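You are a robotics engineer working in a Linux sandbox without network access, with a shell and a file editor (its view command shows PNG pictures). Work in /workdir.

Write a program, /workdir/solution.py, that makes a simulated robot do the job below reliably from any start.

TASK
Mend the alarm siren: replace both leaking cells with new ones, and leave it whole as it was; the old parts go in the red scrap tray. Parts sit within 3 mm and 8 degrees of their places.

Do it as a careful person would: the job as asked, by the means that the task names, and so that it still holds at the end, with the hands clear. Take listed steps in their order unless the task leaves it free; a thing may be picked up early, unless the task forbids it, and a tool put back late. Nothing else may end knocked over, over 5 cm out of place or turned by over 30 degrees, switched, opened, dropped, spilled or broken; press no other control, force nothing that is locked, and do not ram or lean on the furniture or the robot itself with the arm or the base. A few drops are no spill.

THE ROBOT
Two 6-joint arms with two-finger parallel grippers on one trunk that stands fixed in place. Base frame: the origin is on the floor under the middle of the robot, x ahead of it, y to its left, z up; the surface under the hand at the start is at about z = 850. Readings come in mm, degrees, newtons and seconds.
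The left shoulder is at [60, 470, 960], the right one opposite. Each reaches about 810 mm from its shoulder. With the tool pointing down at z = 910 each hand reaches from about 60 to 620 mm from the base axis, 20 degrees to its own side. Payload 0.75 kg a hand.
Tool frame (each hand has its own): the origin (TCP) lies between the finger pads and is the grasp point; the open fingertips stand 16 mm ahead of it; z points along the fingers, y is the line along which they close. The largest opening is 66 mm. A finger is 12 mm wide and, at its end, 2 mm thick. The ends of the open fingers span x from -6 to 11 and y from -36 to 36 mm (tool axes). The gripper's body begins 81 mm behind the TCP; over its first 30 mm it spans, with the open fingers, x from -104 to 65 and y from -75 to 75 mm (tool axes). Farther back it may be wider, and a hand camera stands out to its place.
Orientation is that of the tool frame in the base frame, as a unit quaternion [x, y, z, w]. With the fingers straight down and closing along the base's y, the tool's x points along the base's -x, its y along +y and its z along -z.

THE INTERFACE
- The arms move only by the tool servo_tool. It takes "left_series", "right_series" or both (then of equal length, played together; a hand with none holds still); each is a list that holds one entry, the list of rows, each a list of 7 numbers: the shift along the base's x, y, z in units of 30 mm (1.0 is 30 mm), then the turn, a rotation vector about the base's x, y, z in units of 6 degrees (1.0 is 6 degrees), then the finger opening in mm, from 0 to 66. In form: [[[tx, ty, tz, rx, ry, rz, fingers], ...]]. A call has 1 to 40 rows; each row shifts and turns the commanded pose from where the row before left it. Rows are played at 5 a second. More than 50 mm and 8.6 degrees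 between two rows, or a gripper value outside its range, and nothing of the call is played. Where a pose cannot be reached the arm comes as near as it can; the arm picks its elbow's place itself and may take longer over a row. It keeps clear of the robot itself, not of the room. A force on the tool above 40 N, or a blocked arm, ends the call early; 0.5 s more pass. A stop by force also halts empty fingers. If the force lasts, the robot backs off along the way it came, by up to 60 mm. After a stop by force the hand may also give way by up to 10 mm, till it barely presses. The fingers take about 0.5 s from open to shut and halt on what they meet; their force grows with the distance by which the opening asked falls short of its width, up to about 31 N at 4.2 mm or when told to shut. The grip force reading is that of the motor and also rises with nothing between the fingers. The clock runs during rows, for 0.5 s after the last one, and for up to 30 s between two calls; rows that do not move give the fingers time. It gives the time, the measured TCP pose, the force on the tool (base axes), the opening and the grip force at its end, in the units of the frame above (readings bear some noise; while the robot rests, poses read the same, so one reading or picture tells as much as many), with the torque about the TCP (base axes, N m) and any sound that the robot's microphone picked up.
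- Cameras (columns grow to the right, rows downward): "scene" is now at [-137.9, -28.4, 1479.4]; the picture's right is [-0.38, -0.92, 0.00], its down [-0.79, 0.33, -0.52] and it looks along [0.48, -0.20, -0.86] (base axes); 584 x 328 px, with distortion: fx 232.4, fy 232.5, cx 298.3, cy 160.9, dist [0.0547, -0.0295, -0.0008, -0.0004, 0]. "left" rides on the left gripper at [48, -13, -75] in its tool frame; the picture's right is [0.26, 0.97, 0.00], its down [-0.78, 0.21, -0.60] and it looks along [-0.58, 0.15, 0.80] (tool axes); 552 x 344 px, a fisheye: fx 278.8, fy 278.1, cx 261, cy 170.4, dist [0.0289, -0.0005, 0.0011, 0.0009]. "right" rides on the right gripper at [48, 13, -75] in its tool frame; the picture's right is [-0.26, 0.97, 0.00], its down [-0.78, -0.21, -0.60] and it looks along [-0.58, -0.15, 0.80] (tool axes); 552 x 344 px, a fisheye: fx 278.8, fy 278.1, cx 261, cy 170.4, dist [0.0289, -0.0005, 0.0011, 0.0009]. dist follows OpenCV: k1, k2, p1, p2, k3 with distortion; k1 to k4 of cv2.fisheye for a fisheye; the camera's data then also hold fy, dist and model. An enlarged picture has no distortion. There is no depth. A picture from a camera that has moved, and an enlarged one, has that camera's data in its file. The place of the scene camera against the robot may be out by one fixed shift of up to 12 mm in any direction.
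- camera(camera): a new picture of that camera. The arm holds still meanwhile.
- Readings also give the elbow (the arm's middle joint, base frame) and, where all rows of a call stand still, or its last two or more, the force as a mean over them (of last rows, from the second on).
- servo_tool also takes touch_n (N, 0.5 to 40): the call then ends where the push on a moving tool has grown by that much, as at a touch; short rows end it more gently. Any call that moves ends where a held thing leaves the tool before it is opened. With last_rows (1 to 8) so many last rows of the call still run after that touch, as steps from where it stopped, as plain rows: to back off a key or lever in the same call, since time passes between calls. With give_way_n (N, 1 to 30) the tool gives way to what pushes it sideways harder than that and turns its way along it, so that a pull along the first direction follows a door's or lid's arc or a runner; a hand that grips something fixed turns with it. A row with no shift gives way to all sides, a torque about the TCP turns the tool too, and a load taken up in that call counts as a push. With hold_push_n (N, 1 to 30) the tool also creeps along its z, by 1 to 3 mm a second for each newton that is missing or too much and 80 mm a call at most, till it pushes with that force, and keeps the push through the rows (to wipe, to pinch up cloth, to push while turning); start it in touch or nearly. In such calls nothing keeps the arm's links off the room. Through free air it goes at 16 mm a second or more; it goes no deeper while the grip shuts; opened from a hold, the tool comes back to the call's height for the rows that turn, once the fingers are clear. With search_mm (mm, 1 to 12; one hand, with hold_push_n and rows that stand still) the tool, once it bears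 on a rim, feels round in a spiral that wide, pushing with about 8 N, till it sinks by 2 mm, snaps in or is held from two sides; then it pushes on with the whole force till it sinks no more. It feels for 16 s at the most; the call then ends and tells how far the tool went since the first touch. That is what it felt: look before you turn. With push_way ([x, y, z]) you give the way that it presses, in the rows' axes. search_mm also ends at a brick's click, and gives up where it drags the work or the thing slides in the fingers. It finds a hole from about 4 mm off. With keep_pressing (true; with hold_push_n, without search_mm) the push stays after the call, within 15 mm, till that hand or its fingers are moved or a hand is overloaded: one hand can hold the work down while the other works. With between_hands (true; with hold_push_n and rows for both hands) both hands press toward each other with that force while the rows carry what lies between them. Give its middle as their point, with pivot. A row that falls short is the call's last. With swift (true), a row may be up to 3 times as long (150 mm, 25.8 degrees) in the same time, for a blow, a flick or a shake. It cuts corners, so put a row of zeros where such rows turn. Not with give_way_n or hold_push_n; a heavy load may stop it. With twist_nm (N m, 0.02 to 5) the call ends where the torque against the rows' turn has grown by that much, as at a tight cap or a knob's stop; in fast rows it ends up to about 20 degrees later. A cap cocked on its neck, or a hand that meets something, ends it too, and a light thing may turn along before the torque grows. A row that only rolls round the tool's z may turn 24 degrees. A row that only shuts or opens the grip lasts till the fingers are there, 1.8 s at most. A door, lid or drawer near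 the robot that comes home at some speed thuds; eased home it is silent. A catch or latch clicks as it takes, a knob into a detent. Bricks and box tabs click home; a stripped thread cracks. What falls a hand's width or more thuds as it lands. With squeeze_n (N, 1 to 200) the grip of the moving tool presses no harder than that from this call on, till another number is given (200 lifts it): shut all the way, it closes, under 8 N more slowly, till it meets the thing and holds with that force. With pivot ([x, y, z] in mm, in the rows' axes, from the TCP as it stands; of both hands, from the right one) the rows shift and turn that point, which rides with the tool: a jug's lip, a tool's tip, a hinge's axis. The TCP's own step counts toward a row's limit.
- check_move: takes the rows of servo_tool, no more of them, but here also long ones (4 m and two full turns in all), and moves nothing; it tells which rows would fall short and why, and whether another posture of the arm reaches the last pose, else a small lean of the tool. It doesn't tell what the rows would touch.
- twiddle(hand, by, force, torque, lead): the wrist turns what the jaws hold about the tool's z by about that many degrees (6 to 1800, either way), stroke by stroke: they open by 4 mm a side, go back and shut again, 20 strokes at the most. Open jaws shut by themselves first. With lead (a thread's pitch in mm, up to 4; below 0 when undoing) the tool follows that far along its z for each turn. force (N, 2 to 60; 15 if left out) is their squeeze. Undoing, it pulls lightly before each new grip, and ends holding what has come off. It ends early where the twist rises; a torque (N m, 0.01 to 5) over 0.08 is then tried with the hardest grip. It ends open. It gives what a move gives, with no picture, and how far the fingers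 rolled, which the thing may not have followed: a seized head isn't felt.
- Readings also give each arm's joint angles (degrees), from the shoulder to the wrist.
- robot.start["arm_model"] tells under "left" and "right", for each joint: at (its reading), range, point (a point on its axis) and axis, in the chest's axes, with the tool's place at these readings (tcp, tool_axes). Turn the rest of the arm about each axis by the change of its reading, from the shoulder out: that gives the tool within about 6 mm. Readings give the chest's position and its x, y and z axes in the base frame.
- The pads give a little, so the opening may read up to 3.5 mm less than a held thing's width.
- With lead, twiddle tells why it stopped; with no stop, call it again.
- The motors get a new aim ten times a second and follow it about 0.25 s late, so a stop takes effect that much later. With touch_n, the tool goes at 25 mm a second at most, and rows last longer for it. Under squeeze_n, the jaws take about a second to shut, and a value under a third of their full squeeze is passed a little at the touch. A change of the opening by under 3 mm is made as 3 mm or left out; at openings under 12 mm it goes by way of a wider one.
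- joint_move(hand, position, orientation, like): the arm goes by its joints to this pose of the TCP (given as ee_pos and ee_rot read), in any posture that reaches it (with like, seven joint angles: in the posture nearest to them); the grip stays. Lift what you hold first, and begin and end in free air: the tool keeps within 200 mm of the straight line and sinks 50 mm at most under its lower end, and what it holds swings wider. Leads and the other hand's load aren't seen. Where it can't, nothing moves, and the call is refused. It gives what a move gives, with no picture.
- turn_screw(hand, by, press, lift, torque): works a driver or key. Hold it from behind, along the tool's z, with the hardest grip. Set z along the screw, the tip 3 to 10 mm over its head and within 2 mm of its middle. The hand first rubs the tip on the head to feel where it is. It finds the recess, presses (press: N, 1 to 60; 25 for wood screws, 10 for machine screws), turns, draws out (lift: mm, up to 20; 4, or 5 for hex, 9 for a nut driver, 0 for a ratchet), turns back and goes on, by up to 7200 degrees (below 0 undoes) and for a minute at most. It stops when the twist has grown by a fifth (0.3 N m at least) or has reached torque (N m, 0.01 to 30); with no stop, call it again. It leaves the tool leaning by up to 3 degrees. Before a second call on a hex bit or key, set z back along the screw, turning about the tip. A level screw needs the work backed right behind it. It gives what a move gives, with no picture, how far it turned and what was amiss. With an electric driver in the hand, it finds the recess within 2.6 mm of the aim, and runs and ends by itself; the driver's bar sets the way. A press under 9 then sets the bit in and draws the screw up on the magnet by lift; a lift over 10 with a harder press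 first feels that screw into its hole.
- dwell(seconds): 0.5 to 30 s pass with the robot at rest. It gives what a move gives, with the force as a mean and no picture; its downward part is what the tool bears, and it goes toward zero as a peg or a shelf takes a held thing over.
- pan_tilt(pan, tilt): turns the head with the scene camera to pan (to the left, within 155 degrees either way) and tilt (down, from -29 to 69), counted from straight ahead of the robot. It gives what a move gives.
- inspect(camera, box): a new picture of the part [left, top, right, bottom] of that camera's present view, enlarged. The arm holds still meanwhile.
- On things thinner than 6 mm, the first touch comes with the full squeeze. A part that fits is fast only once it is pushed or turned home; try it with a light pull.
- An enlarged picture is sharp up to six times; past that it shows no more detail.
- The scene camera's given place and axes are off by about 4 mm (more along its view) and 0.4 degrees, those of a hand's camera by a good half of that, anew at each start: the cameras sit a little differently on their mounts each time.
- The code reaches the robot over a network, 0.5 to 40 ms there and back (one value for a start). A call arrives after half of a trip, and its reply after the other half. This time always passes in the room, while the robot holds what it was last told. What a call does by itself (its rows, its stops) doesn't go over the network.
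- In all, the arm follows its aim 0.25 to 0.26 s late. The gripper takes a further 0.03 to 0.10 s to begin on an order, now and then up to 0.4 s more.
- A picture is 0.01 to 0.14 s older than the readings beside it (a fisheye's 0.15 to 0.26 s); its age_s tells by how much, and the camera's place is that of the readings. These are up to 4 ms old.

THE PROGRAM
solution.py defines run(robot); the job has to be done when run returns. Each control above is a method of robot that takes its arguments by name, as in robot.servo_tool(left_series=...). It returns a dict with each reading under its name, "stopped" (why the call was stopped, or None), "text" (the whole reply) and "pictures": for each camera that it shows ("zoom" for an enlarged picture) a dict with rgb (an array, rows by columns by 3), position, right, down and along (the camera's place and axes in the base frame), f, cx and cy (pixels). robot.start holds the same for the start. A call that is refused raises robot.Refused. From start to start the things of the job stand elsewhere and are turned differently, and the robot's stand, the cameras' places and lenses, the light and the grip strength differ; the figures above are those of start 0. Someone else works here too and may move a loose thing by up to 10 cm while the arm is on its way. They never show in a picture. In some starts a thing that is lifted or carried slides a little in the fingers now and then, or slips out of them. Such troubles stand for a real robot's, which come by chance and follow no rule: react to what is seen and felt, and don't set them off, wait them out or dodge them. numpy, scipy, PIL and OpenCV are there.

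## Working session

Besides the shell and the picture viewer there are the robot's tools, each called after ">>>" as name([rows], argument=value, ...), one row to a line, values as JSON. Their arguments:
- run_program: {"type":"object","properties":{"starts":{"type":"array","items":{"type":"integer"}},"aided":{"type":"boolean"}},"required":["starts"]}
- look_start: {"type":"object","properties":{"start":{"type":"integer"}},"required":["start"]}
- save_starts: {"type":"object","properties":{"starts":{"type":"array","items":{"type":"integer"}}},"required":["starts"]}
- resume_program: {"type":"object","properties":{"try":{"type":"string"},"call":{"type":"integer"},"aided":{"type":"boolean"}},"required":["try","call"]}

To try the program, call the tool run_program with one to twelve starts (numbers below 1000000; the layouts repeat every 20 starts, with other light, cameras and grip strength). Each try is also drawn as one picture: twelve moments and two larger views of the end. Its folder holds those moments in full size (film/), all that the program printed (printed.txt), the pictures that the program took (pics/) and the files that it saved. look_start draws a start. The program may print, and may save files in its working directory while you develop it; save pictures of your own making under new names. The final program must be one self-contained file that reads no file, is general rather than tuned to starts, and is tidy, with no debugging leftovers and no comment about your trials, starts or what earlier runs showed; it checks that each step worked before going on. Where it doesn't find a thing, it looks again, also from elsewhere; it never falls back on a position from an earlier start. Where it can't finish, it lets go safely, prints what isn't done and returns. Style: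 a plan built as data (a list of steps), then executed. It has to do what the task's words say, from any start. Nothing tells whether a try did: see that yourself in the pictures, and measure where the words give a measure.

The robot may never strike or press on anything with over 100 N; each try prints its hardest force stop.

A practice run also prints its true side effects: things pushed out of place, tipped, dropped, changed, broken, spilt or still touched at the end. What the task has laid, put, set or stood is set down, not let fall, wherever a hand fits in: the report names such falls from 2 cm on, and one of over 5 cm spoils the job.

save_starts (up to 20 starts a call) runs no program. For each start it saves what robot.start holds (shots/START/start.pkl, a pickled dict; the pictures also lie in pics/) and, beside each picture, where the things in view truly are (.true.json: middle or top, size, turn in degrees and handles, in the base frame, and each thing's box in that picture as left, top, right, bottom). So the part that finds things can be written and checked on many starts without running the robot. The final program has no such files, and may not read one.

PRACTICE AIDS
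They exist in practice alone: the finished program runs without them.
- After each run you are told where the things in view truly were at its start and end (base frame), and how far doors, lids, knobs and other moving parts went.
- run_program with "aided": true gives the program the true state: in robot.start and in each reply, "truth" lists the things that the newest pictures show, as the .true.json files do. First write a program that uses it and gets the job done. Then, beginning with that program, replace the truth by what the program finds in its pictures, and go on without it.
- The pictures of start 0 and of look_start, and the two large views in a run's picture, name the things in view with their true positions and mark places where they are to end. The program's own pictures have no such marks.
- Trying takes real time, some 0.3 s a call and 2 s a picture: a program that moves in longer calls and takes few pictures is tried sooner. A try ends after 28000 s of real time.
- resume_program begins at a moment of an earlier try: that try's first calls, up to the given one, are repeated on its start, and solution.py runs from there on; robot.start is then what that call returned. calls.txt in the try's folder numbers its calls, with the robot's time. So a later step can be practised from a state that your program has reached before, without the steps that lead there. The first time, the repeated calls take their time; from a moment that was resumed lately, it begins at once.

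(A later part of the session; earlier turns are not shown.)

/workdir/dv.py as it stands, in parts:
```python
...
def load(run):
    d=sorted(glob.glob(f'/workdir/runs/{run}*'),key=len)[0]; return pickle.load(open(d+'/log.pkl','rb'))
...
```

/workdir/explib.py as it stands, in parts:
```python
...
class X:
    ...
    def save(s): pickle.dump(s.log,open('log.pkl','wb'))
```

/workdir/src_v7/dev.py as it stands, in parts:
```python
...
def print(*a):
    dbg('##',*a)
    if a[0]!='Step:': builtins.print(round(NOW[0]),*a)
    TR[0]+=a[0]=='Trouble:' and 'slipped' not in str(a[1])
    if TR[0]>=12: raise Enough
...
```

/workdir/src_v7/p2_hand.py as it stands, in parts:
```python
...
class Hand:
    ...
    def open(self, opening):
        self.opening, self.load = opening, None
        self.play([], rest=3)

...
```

>>> run_program(starts=[7001,7103,7209,7313,7404,7507,7614,7705,7818,7910,8017,8112])

```text
start 7001: the program ran to its end; ended at 395 s after 323 calls; force stops 0; side effects: none; picture: runs/030_start7001/film.png
truly, at the start (base frame, mm): new green cell middle [342.0, -115.0, 870.0], turned -90.0 degrees; new green cell middle [398.0, -115.0, 870.0], turned -90.0 degrees; siren cover middle [367.0, 20.0, 887.0], turned -90.0 degrees; red scrap tray top [387.0, 205.0, 862.0], turned -90.0 degrees; narrow blue kit board middle [375.0, 10.0, 858.0], turned -90.0 degrees; alarm siren base middle [367.0, 23.0, 870.0], turned -90.0 degrees; red scrap tray middle [387.0, 205.0, 869.0], turned -90.0 degrees; pliers middle [563.0, -59.0, 858.0], turned -70.0 degrees; preheater dial middle [561.0, 94.0, 874.0], turned to 0.0 degrees (shut 0.0, open 240.0); preheater power key middle [570.0, 50.0, 876.0], slid to -0.0 (shut 0.0, open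 2.0); iron cord middle [626.0, -254.0, 856.0]; board preheater middle [650.0, 140.0, 875.0], turned -90.0 degrees
truly, at the end (base frame, mm): new green cell middle [355.0, 3.0, 875.0], turned -90.0 degrees; siren cover middle [369.0, 21.0, 887.0], turned -89.0 degrees; leaking cell middle [363.0, 204.0, 869.0], turned -89.0 degrees; leaking cell middle [416.0, 204.0, 869.0], turned -89.0 degrees; red scrap tray top [387.0, 205.0, 862.0], turned -90.0 degrees; red scrap tray middle [387.0, 205.0, 869.0], turned -90.0 degrees; narrow blue kit board middle [375.0, 10.0, 858.0], turned -90.0 degrees; alarm siren base middle [369.0, 24.0, 870.0], turned -90.0 degrees; pliers middle [563.0, -59.0, 858.0], turned -70.0 degrees; preheater power key middle [570.0, 50.0, 876.0], slid to -0.0 (shut 0.0, open 2.0); preheater dial middle [561.0, 94.0, 874.0], turned to 0.0 degrees (shut 0.0, open 240.0); iron cord middle [626.0, -254.0, 856.0]; board preheater middle [650.0, 140.0, 875.0], turned -90.0 degrees; preheater plug middle [740.0, 347.0, 901.0], turned -90.0 degrees; preheater cord middle [717.0, 281.0, 872.0]; soldering iron middle [751.0, -165.0, 891.0], turned -90.0 degrees
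truly, parts that move: preheater dial turns from 0 (shut) to 240 (open) degrees: 0 at the start, 0 to 0 on the way, 0 at the end; preheater power key slides from 0 (shut) to 2 (open) mm: -0 at the start, -0 to -0 on the way, -0 at the end
Step: calibrate the hand cameras
Step: take the cover off
Step: scrap the first leaking cell
Step: scrap the first leaking cell
Step: scrap the second leaking cell
Step: scrap the second leaking cell
Step: fit the rear new cell
Step: fit the front new cell
Step: put the cover on
The siren is mended and the leaking cells are in the tray.

start 7103: the program ran to its end; ended at 358 s after 282 calls; force stops 0; side effects: none; picture: runs/030_start7103/film.png
truly, at the start (base frame, mm): new green cell middle [292.0, -215.0, 870.0], turned -90.0 degrees; new green cell middle [348.0, -215.0, 870.0], turned -90.0 degrees; siren cover middle [317.0, -80.0, 887.0], turned -90.0 degrees; red scrap tray top [337.0, 105.0, 862.0], turned -90.0 degrees; alarm siren base middle [317.0, -77.0, 870.0], turned -90.0 degrees; red scrap tray middle [337.0, 105.0, 869.0], turned -90.0 degrees; narrow blue kit board middle [325.0, -90.0, 858.0], turned -90.0 degrees; preheater dial middle [511.0, -6.0, 874.0], turned to 0.0 degrees (shut 0.0, open 240.0); preheater power key middle [520.0, -50.0, 876.0], slid to -0.0 (shut 0.0, open 2.0); pliers middle [513.0, -158.0, 858.0], turned -70.0 degrees; board preheater middle [600.0, 40.0, 875.0], turned -90.0 degrees; iron cord middle [576.0, -354.0, 856.0]
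truly, at the end (base frame, mm): new green cell middle [302.0, -97.0, 876.0], turned -90.0 degrees; new green cell middle [330.0, -96.0, 875.0], turned -90.0 degrees; siren cover middle [316.0, -79.0, 887.0], turned -90.0 degrees; leaking cell middle [312.0, 105.0, 869.0], turned -91.0 degrees; leaking cell middle [363.0, 105.0, 869.0], turned -90.0 degrees; red scrap tray top [338.0, 105.0, 862.0], turned -90.0 degrees; red scrap tray middle [338.0, 105.0, 869.0], turned -90.0 degrees; narrow blue kit board middle [325.0, -90.0, 858.0], turned -90.0 degrees; alarm siren base middle [316.0, -76.0, 870.0], turned -90.0 degrees; pliers middle [513.0, -158.0, 858.0], turned -70.0 degrees; preheater power key middle [520.0, -50.0, 876.0], slid to -0.0 (shut 0.0, open 2.0); preheater dial middle [511.0, -6.0, 874.0], turned to 0.0 degrees (shut 0.0, open 240.0); iron cord middle [576.0, -354.0, 856.0]; board preheater middle [600.0, 40.0, 875.0], turned -90.0 degrees; preheater plug middle [690.0, 247.0, 901.0], turned -90.0 degrees; preheater cord middle [667.0, 181.0, 872.0]
truly, parts that move: preheater dial turns from 0 (shut) to 240 (open) degrees: 0 at the start, 0 to 0 on the way, 0 at the end; preheater power key slides from 0 (shut) to 2 (open) mm: -0 at the start, -0 to -0 on the way, -0 at the end
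Step: calibrate the hand cameras
Step: take the cover off
Step: scrap the first leaking cell
Step: scrap the second leaking cell
Step: fit the rear new cell
Step: fit the front new cell
Step: put the cover on
The siren is mended and the leaking cells are in the tray.

start 7209: the program ran to its end; ended at 409 s after 314 calls; force stops 0; side effects: none; picture: runs/030_start7209/film.png
truly, at the start (base frame, mm): new green cell middle [392.0, -265.0, 870.0], turned -90.0 degrees; new green cell middle [448.0, -265.0, 870.0], turned -90.0 degrees; siren cover middle [417.0, -130.0, 887.0], turned -90.0 degrees; red scrap tray top [437.0, 55.0, 862.0], turned -90.0 degrees; narrow blue kit board middle [425.0, -140.0, 858.0], turned -90.0 degrees; alarm siren base middle [417.0, -127.0, 870.0], turned -90.0 degrees
truly, at the end (base frame, mm): siren cover middle [418.0, -131.0, 887.0], turned -90.0 degrees; leaking cell middle [413.0, 55.0, 869.0], turned -91.0 degrees; leaking cell middle [464.0, 54.0, 869.0], turned -90.0 degrees; red scrap tray top [437.0, 55.0, 862.0], turned -90.0 degrees; red scrap tray middle [437.0, 55.0, 869.0], turned -90.0 degrees; narrow blue kit board middle [425.0, -140.0, 858.0], turned -90.0 degrees; alarm siren base middle [418.0, -128.0, 870.0], turned -90.0 degrees; pliers middle [613.0, -209.0, 858.0], turned -70.0 degrees; preheater power key middle [620.0, -100.0, 876.0], slid to -0.0 (shut 0.0, open 2.0); preheater dial middle [611.0, -56.0, 874.0], turned to 0.0 degrees (shut 0.0, open 240.0); iron cord middle [675.0, -404.0, 856.0]; board preheater middle [700.0, -10.0, 875.0], turned -90.0 degrees; preheater plug middle [790.0, 197.0, 901.0], turned -90.0 degrees; preheater cord middle [767.0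, 131.0, 872.0]; soldering iron middle [801.0, -315.0, 891.0], turned -90.0 degrees; flux brush middle [698.0, -502.0, 854.0], turned 2.0 degrees
truly, parts that move: preheater dial turns from 0 (shut) to 240 (open) degrees: 0 at the start, 0 to 0 on the way, 0 at the end; preheater power key slides from 0 (shut) to 2 (open) mm: -0 at the start, -0 to -0 on the way, -0 at the end
Step: calibrate the hand cameras
Step: take the cover off
Step: scrap the first leaking cell
Step: scrap the first leaking cell
Trouble: the leaking cell is not where it was
Step: scrap the first leaking cell
Step: scrap the second leaking cell
Step: fit the rear new cell
Step: fit the front new cell
Step: put the cover on
The siren is mended and the leaking cells are in the tray.

start 7313: the program ran to its end; ended at 409 s after 328 calls; force stops 0; side effects: none; picture: runs/030_start7313/film.png
truly, at the start (base frame, mm): new green cell middle [292.0, -65.0, 870.0], turned -90.0 degrees; new green cell middle [348.0, -65.0, 870.0], turned -90.0 degrees; siren cover middle [317.0, 70.0, 887.0], turned -90.0 degrees; red scrap tray top [337.0, 255.0, 862.0], turned -90.0 degrees; red scrap tray middle [337.0, 255.0, 869.0], turned -90.0 degrees; alarm siren base middle [317.0, 73.0, 870.0], turned -90.0 degrees; narrow blue kit board middle [325.0, 60.0, 858.0], turned -90.0 degrees; preheater dial middle [511.0, 144.0, 874.0], turned to 0.0 degrees (shut 0.0, open 240.0); preheater power key middle [520.0, 100.0, 876.0], slid to -0.0 (shut 0.0, open 2.0); pliers middle [513.0, -9.0, 858.0], turned -70.0 degrees; board preheater middle [600.0, 190.0, 875.0], turned -90.0 degrees; iron cord middle [576.0, -204.0, 856.0]
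truly, at the end (base frame, mm): new green cell middle [305.0, 53.0, 875.0], turned -90.0 degrees; new green cell middle [333.0, 54.0, 875.0], turned -90.0 degrees; siren cover middle [319.0, 71.0, 887.0], turned -89.0 degrees; leaking cell middle [364.0, 253.0, 869.0], turned -89.0 degrees; leaking cell middle [315.0, 255.0, 869.0], turned -90.0 degrees; red scrap tray top [337.0, 255.0, 862.0], turned -90.0 degrees; red scrap tray middle [337.0, 255.0, 869.0], turned -90.0 degrees; narrow blue kit board middle [325.0, 60.0, 858.0], turned -90.0 degrees; alarm siren base middle [319.0, 74.0, 870.0], turned -90.0 degrees; pliers middle [513.0, -9.0, 858.0], turned -70.0 degrees; preheater power key middle [520.0, 100.0, 876.0], slid to -0.0 (shut 0.0, open 2.0); preheater dial middle [511.0, 144.0, 874.0], turned to 0.0 degrees (shut 0.0, open 240.0); iron cord middle [576.0, -204.0, 856.0]; board preheater middle [600.0, 190.0, 875.0], turned -90.0 degrees; preheater plug middle [690.0, 397.0, 901.0], turned -90.0 degrees; preheater cord middle [667.0, 331.0, 872.0]
truly, parts that move: preheater dial turns from 0 (shut) to 240 (open) degrees: 0 at the start, 0 to 0 on the way, 0 at the end; preheater power key slides from 0 (shut) to 2 (open) mm: -0 at the start, -0 to -0 on the way, -0 at the end
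Step: calibrate the hand cameras
Step: take the cover off
Step: scrap the first leaking cell
Step: scrap the first leaking cell
Step: scrap the second leaking cell
Step: scrap the second leaking cell
Step: fit the rear new cell
Step: fit the front new cell
Step: put the cover on
The siren is mended and the leaking cells are in the tray.

start 7404: the program ran to its end; ended at 390 s after 302 calls; force stops 0; side effects: none; picture: runs/030_start7404/film.png
truly, at the start (base frame, mm): new green cell middle [342.0, -215.0, 870.0], turned -90.0 degrees; new green cell middle [398.0, -215.0, 870.0], turned -90.0 degrees; siren cover middle [367.0, -80.0, 887.0], turned -90.0 degrees; red scrap tray top [387.0, 105.0, 862.0], turned -90.0 degrees; red scrap tray middle [387.0, 105.0, 869.0], turned -90.0 degrees; alarm siren base middle [367.0, -77.0, 870.0], turned -90.0 degrees; narrow blue kit board middle [375.0, -90.0, 858.0], turned -90.0 degrees; pliers middle [563.0, -158.0, 858.0], turned -70.0 degrees; preheater dial middle [561.0, -6.0, 874.0], turned to 0.0 degrees (shut 0.0, open 240.0); preheater power key middle [570.0, -50.0, 876.0], slid to -0.0 (shut 0.0, open 2.0); iron cord middle [626.0, -354.0, 856.0]; siren leaflet middle [393.0, -647.0, 983.0], turned -98.0 degrees; board preheater middle [650.0, 40.0, 875.0], turned -90.0 degrees; flux brush middle [648.0, -452.0, 854.0], turned 2.0 degrees; soldering iron middle [751.0, -265.0, 891.0], turned -90.0 degrees; lacquer brush middle [648.0, -472.0, 854.0], turned 2.0 degrees
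truly, at the end (base frame, mm): new green cell middle [355.0, -97.0, 875.0], turned -90.0 degrees; new green cell middle [383.0, -97.0, 875.0], turned -90.0 degrees; siren cover middle [369.0, -79.0, 887.0], turned -90.0 degrees; leaking cell middle [414.0, 105.0, 869.0], turned -90.0 degrees; leaking cell middle [362.0, 108.0, 869.0], turned -90.0 degrees; red scrap tray top [387.0, 105.0, 862.0], turned -90.0 degrees; red scrap tray middle [387.0, 105.0, 869.0], turned -90.0 degrees; narrow blue kit board middle [375.0, -90.0, 858.0], turned -90.0 degrees; alarm siren base middle [369.0, -76.0, 870.0], turned -90.0 degrees; pliers middle [563.0, -158.0, 858.0], turned -70.0 degrees; preheater power key middle [570.0, -50.0, 876.0], slid to -0.0 (shut 0.0, open 2.0); preheater dial middle [561.0, -6.0, 874.0], turned to 0.0 degrees (shut 0.0, open 240.0); iron cord middle [626.0, -354.0, 856.0]; board preheater middle [650.0, 40.0, 875.0], turned -90.0 degrees; preheater plug middle [740.0, 247.0, 901.0], turned -90.0 degrees; preheater cord middle [717.0, 181.0, 872.0]
truly, parts that move: preheater dial turns from 0 (shut) to 240 (open) degrees: 0 at the start, 0 to 0 on the way, 0 at the end; preheater power key slides from 0 (shut) to 2 (open) mm: -0 at the start, -0 to -0 on the way, -0 at the end
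Step: calibrate the hand cameras
Step: take the cover off
Step: scrap the first leaking cell
Step: scrap the second leaking cell
Step: scrap the second leaking cell
Step: fit the rear new cell
Step: fit the front new cell
Step: put the cover on
The siren is mended and the leaking cells are in the tray.

start 7507: the program ran to its end; ended at 427 s after 337 calls; force stops 0; side effects: none; picture: runs/030_start7507/film.png
truly, at the start (base frame, mm): new green cell middle [292.0, -165.0, 870.0], turned -90.0 degrees; new green cell middle [348.0, -165.0, 870.0], turned -90.0 degrees; siren cover middle [317.0, -30.0, 887.0], turned -90.0 degrees; red scrap tray top [337.0, 155.0, 862.0], turned -90.0 degrees; alarm siren base middle [317.0, -27.0, 870.0], turned -90.0 degrees; red scrap tray middle [337.0, 155.0, 869.0], turned -90.0 degrees; narrow blue kit board middle [325.0, -40.0, 858.0], turned -90.0 degrees; preheater dial middle [511.0, 44.0, 874.0], turned to 0.0 degrees (shut 0.0, open 240.0); preheater power key middle [520.0, 0.0, 876.0], slid to -0.0 (shut 0.0, open 2.0); pliers middle [513.0, -108.0, 858.0], turned -70.0 degrees; board preheater middle [600.0, 90.0, 875.0], turned -90.0 degrees; iron cord middle [576.0, -304.0, 856.0]; siren leaflet middle [339.0, -554.0, 983.0], turned -92.0 degrees; soldering iron middle [701.0, -215.0, 891.0], turned -90.0 degrees
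truly, at the end (base frame, mm): new green cell middle [304.0, -48.0, 875.0], turned -91.0 degrees; new green cell middle [332.0, -49.0, 875.0], turned -91.0 degrees; siren cover middle [319.0, -30.0, 887.0], turned -91.0 degrees; leaking cell middle [312.0, 155.0, 869.0], turned -90.0 degrees; leaking cell middle [361.0, 154.0, 869.0], turned -90.0 degrees; red scrap tray top [337.0, 155.0, 862.0], turned -90.0 degrees; red scrap tray middle [337.0, 155.0, 869.0], turned -90.0 degrees; narrow blue kit board middle [325.0, -40.0, 858.0], turned -90.0 degrees; alarm siren base middle [319.0, -27.0, 870.0], turned -91.0 degrees; pliers middle [513.0, -108.0, 858.0], turned -70.0 degrees; preheater power key middle [520.0, 0.0, 876.0], slid to -0.0 (shut 0.0, open 2.0); preheater dial middle [511.0, 44.0, 874.0], turned to 0.0 degrees (shut 0.0, open 240.0); iron cord middle [576.0, -304.0, 856.0]; board preheater middle [600.0, 90.0, 875.0], turned -90.0 degrees; preheater plug middle [690.0, 297.0, 901.0], turned -90.0 degrees; preheater cord middle [667.0, 231.0, 872.0]
truly, parts that move: preheater dial turns from 0 (shut) to 240 (open) degrees: 0 at the start, 0 to 0 on the way, 0 at the end; preheater power key slides from 0 (shut) to 2 (open) mm: -0 at the start, -0 to -0 on the way, -0 at the end
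Step: calibrate the hand cameras
Step: take the cover off
Step: scrap the first leaking cell
Step: scrap the first leaking cell
Step: scrap the second leaking cell
Step: scrap the second leaking cell
Step: fit the rear new cell
Step: fit the front new cell
Step: put the cover on
The siren is mended and the leaking cells are in the tray.

start 7614: the program ran to its end; ended at 414 s after 330 calls; force stops 0; side effects: none; picture: runs/030_start7614/film.png
truly, at the start (base frame, mm): new green cell middle [292.0, -65.0, 870.0], turned -90.0 degrees; new green cell middle [348.0, -65.0, 870.0], turned -90.0 degrees; siren cover middle [317.0, 70.0, 887.0], turned -90.0 degrees; red scrap tray top [337.0, 255.0, 862.0], turned -90.0 degrees; alarm siren base middle [317.0, 73.0, 870.0], turned -90.0 degrees; red scrap tray middle [337.0, 255.0, 869.0], turned -90.0 degrees; narrow blue kit board middle [325.0, 60.0, 858.0], turned -90.0 degrees; preheater dial middle [511.0, 144.0, 874.0], turned to 0.0 degrees (shut 0.0, open 240.0); preheater power key middle [520.0, 100.0, 876.0], slid to -0.0 (shut 0.0, open 2.0); pliers middle [513.0, -9.0, 858.0], turned -70.0 degrees; board preheater middle [600.0, 190.0, 875.0], turned -90.0 degrees; iron cord middle [576.0, -204.0, 856.0]; preheater cord middle [667.0, 331.0, 872.0]; glass dish middle [670.0, -5.0, 857.0], turned -90.0 degrees
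truly, at the end (base frame, mm): new green cell middle [303.0, 52.0, 876.0], turned -90.0 degrees; new green cell middle [331.0, 52.0, 875.0], turned -90.0 degrees; siren cover middle [317.0, 70.0, 887.0], turned -90.0 degrees; leaking cell middle [365.0, 253.0, 869.0], turned -90.0 degrees; leaking cell middle [313.0, 254.0, 869.0], turned -89.0 degrees; red scrap tray top [337.0, 255.0, 862.0], turned -90.0 degrees; red scrap tray middle [337.0, 255.0, 869.0], turned -90.0 degrees; alarm siren base middle [317.0, 73.0, 870.0], turned -90.0 degrees; narrow blue kit board middle [325.0, 60.0, 858.0], turned -90.0 degrees; preheater dial middle [511.0, 144.0, 874.0], turned to 0.0 degrees (shut 0.0, open 240.0); pliers middle [513.0, -9.0, 858.0], turned -70.0 degrees; preheater power key middle [520.0, 100.0, 876.0], slid to -0.0 (shut 0.0, open 2.0); board preheater middle [600.0, 190.0, 875.0], turned -90.0 degrees; iron cord middle [576.0, -204.0, 856.0]; preheater cord middle [667.0, 331.0, 872.0]; preheater plug middle [690.0, 397.0, 901.0], turned -90.0 degrees
truly, parts that move: preheater dial turns from 0 (shut) to 240 (open) degrees: 0 at the start, 0 to 0 on the way, 0 at the end; preheater power key slides from 0 (shut) to 2 (open) mm: -0 at the start, -0 to -0 on the way, -0 at the end
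Step: calibrate the hand cameras
Step: take the cover off
Step: scrap the first leaking cell
Step: scrap the first leaking cell
Step: scrap the second leaking cell
Step: scrap the second leaking cell
Step: fit the rear new cell
Step: fit the front new cell
Step: put the cover on
The siren is mended and the leaking cells are in the tray.

start 7705: the program ran to its end; ended at 355 s after 274 calls; force stops 0; side effects: none; picture: runs/030_start7705/film.png
truly, at the start (base frame, mm): new green cell middle [292.0, -215.0, 870.0], turned -90.0 degrees; new green cell middle [348.0, -215.0, 870.0], turned -90.0 degrees; siren cover middle [317.0, -80.0, 887.0], turned -90.0 degrees; red scrap tray top [337.0, 105.0, 862.0], turned -90.0 degrees; alarm siren base middle [317.0, -77.0, 870.0], turned -90.0 degrees; red scrap tray middle [337.0, 105.0, 869.0], turned -90.0 degrees; narrow blue kit board middle [325.0, -90.0, 858.0], turned -90.0 degrees; pliers middle [513.0, -158.0, 858.0], turned -70.0 degrees; preheater dial middle [511.0, -6.0, 874.0], turned to 0.0 degrees (shut 0.0, open 240.0); preheater power key middle [520.0, -50.0, 876.0], slid to -0.0 (shut 0.0, open 2.0); iron cord middle [576.0, -354.0, 856.0]; board preheater middle [600.0, 40.0, 875.0], turned -90.0 degrees; soldering iron middle [701.0, -265.0, 891.0], turned -90.0 degrees; flux brush middle [598.0, -452.0, 854.0], turned 2.0 degrees; glass dish middle [670.0, -155.0, 857.0], turned -90.0 degrees; lacquer brush middle [598.0, -472.0, 854.0], turned 2.0 degrees
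truly, at the end (base frame, mm): new green cell middle [305.0, -97.0, 875.0], turned -91.0 degrees; new green cell middle [332.0, -98.0, 875.0], turned -91.0 degrees; siren cover middle [319.0, -80.0, 887.0], turned -91.0 degrees; leaking cell middle [364.0, 108.0, 869.0], turned -92.0 degrees; leaking cell middle [314.0, 108.0, 869.0], turned -91.0 degrees; red scrap tray top [337.0, 105.0, 862.0], turned -90.0 degrees; red scrap tray middle [337.0, 105.0, 869.0], turned -90.0 degrees; narrow blue kit board middle [325.0, -90.0, 858.0], turned -90.0 degrees; alarm siren base middle [319.0, -77.0, 870.0], turned -91.0 degrees; pliers middle [513.0, -158.0, 858.0], turned -70.0 degrees; preheater power key middle [520.0, -50.0, 876.0], slid to -0.0 (shut 0.0, open 2.0); preheater dial middle [511.0, -6.0, 874.0], turned to 0.0 degrees (shut 0.0, open 240.0); iron cord middle [576.0, -354.0, 856.0]; board preheater middle [600.0, 40.0, 875.0], turned -90.0 degrees; preheater plug middle [690.0, 247.0, 901.0], turned -90.0 degrees; preheater cord middle [667.0, 181.0, 872.0]
truly, parts that move: preheater dial turns from 0 (shut) to 240 (open) degrees: 0 at the start, 0 to 0 on the way, 0 at the end; preheater power key slides from 0 (shut) to 2 (open) mm: -0 at the start, -0 to -0 on the way, -0 at the end
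Step: calibrate the hand cameras
Step: take the cover off
Step: scrap the first leaking cell
Step: scrap the second leaking cell
Step: fit the rear new cell
Step: fit the front new cell
Step: put the cover on
The siren is mended and the leaking cells are in the tray.

start 7818: the program ran to its end; ended at 412 s after 325 calls; force stops 0; side effects: none; picture: runs/030_start7818/film.png
truly, at the start (base frame, mm): new green cell middle [342.0, -215.0, 870.0], turned -90.0 degrees; new green cell middle [398.0, -215.0, 870.0], turned -90.0 degrees; siren cover middle [367.0, -80.0, 887.0], turned -90.0 degrees; red scrap tray top [387.0, 105.0, 862.0], turned -90.0 degrees; red scrap tray middle [387.0, 105.0, 869.0], turned -90.0 degrees; alarm siren base middle [367.0, -77.0, 870.0], turned -90.0 degrees; narrow blue kit board middle [375.0, -90.0, 858.0], turned -90.0 degrees; pliers middle [563.0, -159.0, 858.0], turned -70.0 degrees; iron cord middle [625.0, -354.0, 856.0]; preheater power key middle [570.0, -50.0, 876.0], slid to -0.0 (shut 0.0, open 2.0); siren leaflet middle [411.0, -578.0, 983.0], turned -91.0 degrees; preheater dial middle [561.0, -6.0, 874.0], turned to 0.0 degrees (shut 0.0, open 240.0); flux brush middle [648.0, -452.0, 854.0], turned 2.0 degrees; soldering iron middle [751.0, -265.0, 891.0], turned -90.0 degrees; lacquer brush middle [648.0, -472.0, 854.0], turned 2.0 degrees; board preheater middle [650.0, 40.0, 875.0], turned -90.0 degrees
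truly, at the end (base frame, mm): new green cell middle [355.0, -97.0, 875.0], turned -90.0 degrees; new green cell middle [383.0, -98.0, 875.0], turned -90.0 degrees; siren cover middle [369.0, -80.0, 887.0], turned -90.0 degrees; leaking cell middle [415.0, 104.0, 869.0], turned -90.0 degrees; leaking cell middle [364.0, 104.0, 869.0], turned -89.0 degrees; red scrap tray top [388.0, 105.0, 862.0], turned -90.0 degrees; red scrap tray middle [388.0, 105.0, 869.0], turned -90.0 degrees; narrow blue kit board middle [375.0, -90.0, 858.0], turned -90.0 degrees; alarm siren base middle [369.0, -77.0, 870.0], turned -90.0 degrees; pliers middle [563.0, -159.0, 858.0], turned -70.0 degrees; preheater power key middle [570.0, -50.0, 876.0], slid to -0.0 (shut 0.0, open 2.0); preheater dial middle [561.0, -6.0, 874.0], turned to 0.0 degrees (shut 0.0, open 240.0); iron cord middle [625.0, -354.0, 856.0]; board preheater middle [650.0, 40.0, 875.0], turned -90.0 degrees; siren leaflet middle [411.0, -578.0, 983.0], turned -91.0 degrees; preheater plug middle [740.0, 247.0, 901.0], turned -90.0 degrees
truly, parts that move: preheater power key slides from 0 (shut) to 2 (open) mm: -0 at the start, -0 to -0 on the way, -0 at the end; preheater dial turns from 0 (shut) to 240 (open) degrees: 0 at the start, 0 to 0 on the way, 0 at the end
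Step: calibrate the hand cameras
Step: take the cover off
Step: scrap the first leaking cell
Step: scrap the first leaking cell
Step: scrap the second leaking cell
Step: scrap the second leaking cell
Step: fit the rear new cell
Step: fit the front new cell
Step: put the cover on
The siren is mended and the leaking cells are in the tray.

start 7910: the program ran to its end; ended at 427 s after 336 calls; force stops 0; side effects: none; picture: runs/030_start7910/film.png
truly, at the start (base frame, mm): new green cell middle [292.0, -165.0, 870.0], turned -90.0 degrees; new green cell middle [348.0, -165.0, 870.0], turned -90.0 degrees; siren cover middle [317.0, -30.0, 887.0], turned -90.0 degrees; red scrap tray top [337.0, 155.0, 862.0], turned -90.0 degrees; red scrap tray middle [337.0, 155.0, 869.0], turned -90.0 degrees; alarm siren base middle [317.0, -27.0, 870.0], turned -90.0 degrees; narrow blue kit board middle [325.0, -40.0, 858.0], turned -90.0 degrees; preheater dial middle [511.0, 44.0, 874.0], turned to 0.0 degrees (shut 0.0, open 240.0); pliers middle [513.0, -108.0, 858.0], turned -70.0 degrees; preheater power key middle [520.0, 0.0, 876.0], slid to -0.0 (shut 0.0, open 2.0); iron cord middle [576.0, -304.0, 856.0]; board preheater middle [600.0, 90.0, 875.0], turned -90.0 degrees; flux brush middle [598.0, -402.0, 854.0], turned 2.0 degrees; lacquer brush middle [598.0, -422.0, 854.0], turned 2.0 degrees; soldering iron middle [701.0, -215.0, 891.0], turned -90.0 degrees; siren leaflet middle [343.0, -639.0, 983.0], turned -84.0 degrees
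truly, at the end (base frame, mm): new green cell middle [304.0, -48.0, 876.0], turned -90.0 degrees; new green cell middle [332.0, -48.0, 875.0], turned -90.0 degrees; siren cover middle [317.0, -30.0, 887.0], turned -90.0 degrees; leaking cell middle [363.0, 153.0, 869.0], turned -90.0 degrees; leaking cell middle [312.0, 156.0, 869.0], turned -90.0 degrees; red scrap tray top [337.0, 155.0, 862.0], turned -90.0 degrees; red scrap tray middle [337.0, 155.0, 869.0], turned -90.0 degrees; narrow blue kit board middle [325.0, -40.0, 858.0], turned -90.0 degrees; alarm siren base middle [317.0, -27.0, 870.0], turned -90.0 degrees; pliers middle [513.0, -108.0, 858.0], turned -70.0 degrees; preheater power key middle [520.0, 0.0, 876.0], slid to -0.0 (shut 0.0, open 2.0); preheater dial middle [511.0, 44.0, 874.0], turned to 0.0 degrees (shut 0.0, open 240.0); iron cord middle [576.0, -304.0, 856.0]; board preheater middle [600.0, 90.0, 875.0], turned -90.0 degrees; preheater plug middle [690.0, 297.0, 901.0], turned -90.0 degrees; preheater cord middle [667.0, 231.0, 872.0]
truly, parts that move: preheater dial turns from 0 (shut) to 240 (open) degrees: 0 at the start, 0 to 0 on the way, 0 at the end; preheater power key slides from 0 (shut) to 2 (open) mm: -0 at the start, -0 to -0 on the way, -0 at the end
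Step: calibrate the hand cameras
Step: take the cover off
Step: scrap the first leaking cell
Step: scrap the first leaking cell
Step: scrap the second leaking cell
Step: scrap the second leaking cell
Step: fit the rear new cell
Step: fit the front new cell
Step: put the cover on
The siren is mended and the leaking cells are in the tray.

start 8017: the program ran to its end; ended at 400 s after 318 calls; force stops 0; side effects: none; picture: runs/030_start8017/film.png
truly, at the start (base frame, mm): new green cell middle [292.0, -65.0, 870.0], turned -90.0 degrees; new green cell middle [348.0, -65.0, 870.0], turned -90.0 degrees; siren cover middle [317.0, 70.0, 887.0], turned -90.0 degrees; red scrap tray top [337.0, 255.0, 862.0], turned -90.0 degrees; red scrap tray middle [337.0, 255.0, 869.0], turned -90.0 degrees; alarm siren base middle [317.0, 73.0, 870.0], turned -90.0 degrees; narrow blue kit board middle [325.0, 60.0, 858.0], turned -90.0 degrees; preheater dial middle [511.0, 144.0, 874.0], turned to 0.0 degrees (shut 0.0, open 240.0); preheater power key middle [520.0, 100.0, 876.0], slid to -0.0 (shut 0.0, open 2.0); pliers middle [513.0, -9.0, 858.0], turned -70.0 degrees; board preheater middle [600.0, 190.0, 875.0], turned -90.0 degrees; iron cord middle [576.0, -204.0, 856.0]; preheater cord middle [667.0, 331.0, 872.0]; soldering iron middle [701.0, -115.0, 891.0], turned -90.0 degrees; glass dish middle [670.0, -5.0, 857.0], turned -90.0 degrees
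truly, at the end (base frame, mm): new green cell middle [300.0, 52.0, 875.0], turned -90.0 degrees; new green cell middle [328.0, 53.0, 875.0], turned -90.0 degrees; siren cover middle [314.0, 70.0, 887.0], turned -90.0 degrees; leaking cell middle [364.0, 254.0, 869.0], turned -89.0 degrees; leaking cell middle [312.0, 254.0, 869.0], turned -89.0 degrees; red scrap tray top [338.0, 255.0, 862.0], turned -90.0 degrees; red scrap tray middle [338.0, 255.0, 869.0], turned -90.0 degrees; alarm siren base middle [314.0, 73.0, 870.0], turned -90.0 degrees; narrow blue kit board middle [325.0, 60.0, 858.0], turned -90.0 degrees; preheater dial middle [511.0, 144.0, 874.0], turned to 0.0 degrees (shut 0.0, open 240.0); pliers middle [513.0, -9.0, 858.0], turned -70.0 degrees; preheater power key middle [520.0, 100.0, 876.0], slid to -0.0 (shut 0.0, open 2.0); board preheater middle [600.0, 190.0, 875.0], turned -90.0 degrees; iron cord middle [576.0, -204.0, 856.0]; preheater cord middle [667.0, 331.0, 872.0]; preheater plug middle [690.0, 397.0, 901.0], turned -90.0 degrees
truly, parts that move: preheater dial turns from 0 (shut) to 240 (open) degrees: 0 at the start, 0 to 0 on the way, 0 at the end; preheater power key slides from 0 (shut) to 2 (open) mm: -0 at the start, -0 to -0 on the way, -0 at the end
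Step: calibrate the hand cameras
Step: take the cover off
Step: scrap the first leaking cell
Step: scrap the first leaking cell
Step: scrap the second leaking cell
Step: scrap the second leaking cell
Step: fit the rear new cell
Step: fit the front new cell
Step: put the cover on
The siren is mended and the leaking cells are in the tray.

start 8112: the program ran to its end; ended at 336 s after 256 calls; force stops 0; side effects: none; picture: runs/030_start8112/film.png
truly, at the start (base frame, mm): new green cell middle [292.0, -215.0, 870.0], turned -90.0 degrees; new green cell middle [348.0, -215.0, 870.0], turned -90.0 degrees; siren cover middle [317.0, -80.0, 887.0], turned -90.0 degrees; red scrap tray top [337.0, 105.0, 862.0], turned -90.0 degrees; alarm siren base middle [317.0, -77.0, 870.0], turned -90.0 degrees; red scrap tray middle [337.0, 105.0, 869.0], turned -90.0 degrees; narrow blue kit board middle [325.0, -90.0, 858.0], turned -90.0 degrees; preheater dial middle [511.0, -6.0, 874.0], turned to 0.0 degrees (shut 0.0, open 240.0); preheater power key middle [520.0, -50.0, 876.0], slid to -0.0 (shut 0.0, open 2.0); pliers middle [513.0, -158.0, 858.0], turned -70.0 degrees; board preheater middle [600.0, 40.0, 875.0], turned -90.0 degrees; siren leaflet middle [336.0, -614.0, 983.0], turned -93.0 degrees; iron cord middle [576.0, -354.0, 856.0]; flux brush middle [598.0, -452.0, 854.0], turned 2.0 degrees; soldering iron middle [701.0, -265.0, 891.0], turned -90.0 degrees; lacquer brush middle [598.0, -472.0, 854.0], turned 2.0 degrees
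truly, at the end (base frame, mm): new green cell middle [304.0, -98.0, 876.0], turned -90.0 degrees; new green cell middle [332.0, -98.0, 875.0], turned -90.0 degrees; siren cover middle [318.0, -80.0, 887.0], turned -89.0 degrees; leaking cell middle [364.0, 107.0, 869.0], turned -89.0 degrees; leaking cell middle [313.0, 106.0, 869.0], turned -90.0 degrees; red scrap tray top [337.0, 105.0, 862.0], turned -90.0 degrees; red scrap tray middle [337.0, 105.0, 869.0], turned -90.0 degrees; narrow blue kit board middle [325.0, -90.0, 858.0], turned -90.0 degrees; alarm siren base middle [318.0, -77.0, 870.0], turned -90.0 degrees; pliers middle [513.0, -158.0, 858.0], turned -70.0 degrees; preheater power key middle [520.0, -50.0, 876.0], slid to -0.0 (shut 0.0, open 2.0); preheater dial middle [511.0, -6.0, 874.0], turned to 0.0 degrees (shut 0.0, open 240.0); iron cord middle [576.0, -354.0, 856.0]; board preheater middle [600.0, 40.0, 875.0], turned -90.0 degrees; preheater plug middle [690.0, 247.0, 901.0], turned -90.0 degrees; preheater cord middle [667.0, 181.0, 872.0]
truly, parts that move: preheater dial turns from 0 (shut) to 240 (open) degrees: 0 at the start, 0 to 0 on the way, 0 at the end; preheater power key slides from 0 (shut) to 2 (open) mm: -0 at the start, -0 to -0 on the way, -0 at the end
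Step: calibrate the hand cameras
Step: take the cover off
Step: scrap the first leaking cell
Step: scrap the second leaking cell
Step: fit the rear new cell
Step: fit the front new cell
Step: put the cover on
The siren is mended and the leaking cells are in the tray.
```

```bash
cd /workdir && cat > w21.py <<'E'
import glob,json,sys,numpy as np
from PIL import Image,ImageDraw
rows=[]
for d in sorted(glob.glob(f'runs/{sys.argv[1]}_start*')):
    sc=[]
    for f in sorted(glob.glob(d+'/pics/*_zoom.json')):
        if json.load(open(f))['position'][2]>1400: sc.append(f[:-4]+'png')
    ims=[Image.open(f).convert('RGB') for f in (sc[-3],sc[-1])]
    row=Image.new('RGB',(800,250))
    for k,im in enumerate(ims):
        w,h=im.size; im=im.crop((int(w*.04),int(h*.22),int(w*.80),int(h*.98))); im.thumbnail((400,250)); row.paste(im,(400*k,0))
    ImageDraw.Draw(row).text((4,4),d[-9:],fill=(255,255,0)); rows.append(row)
M=Image.new('RGB',(1600,250*((len(rows)+1)//2)))
for i,r in enumerate(rows): M.paste(r,(800*(i%2),250*(i//2)))
M.save('/tmp/m.png'); print(M.size)
E
python w21.py 030; cat runs/030_start7209/printed.txt | tail -3
```

```text
(1600, 1500)
Step: fit the front new cell
Step: put the cover on
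The siren is mended and the leaking cells are in the tray.
```

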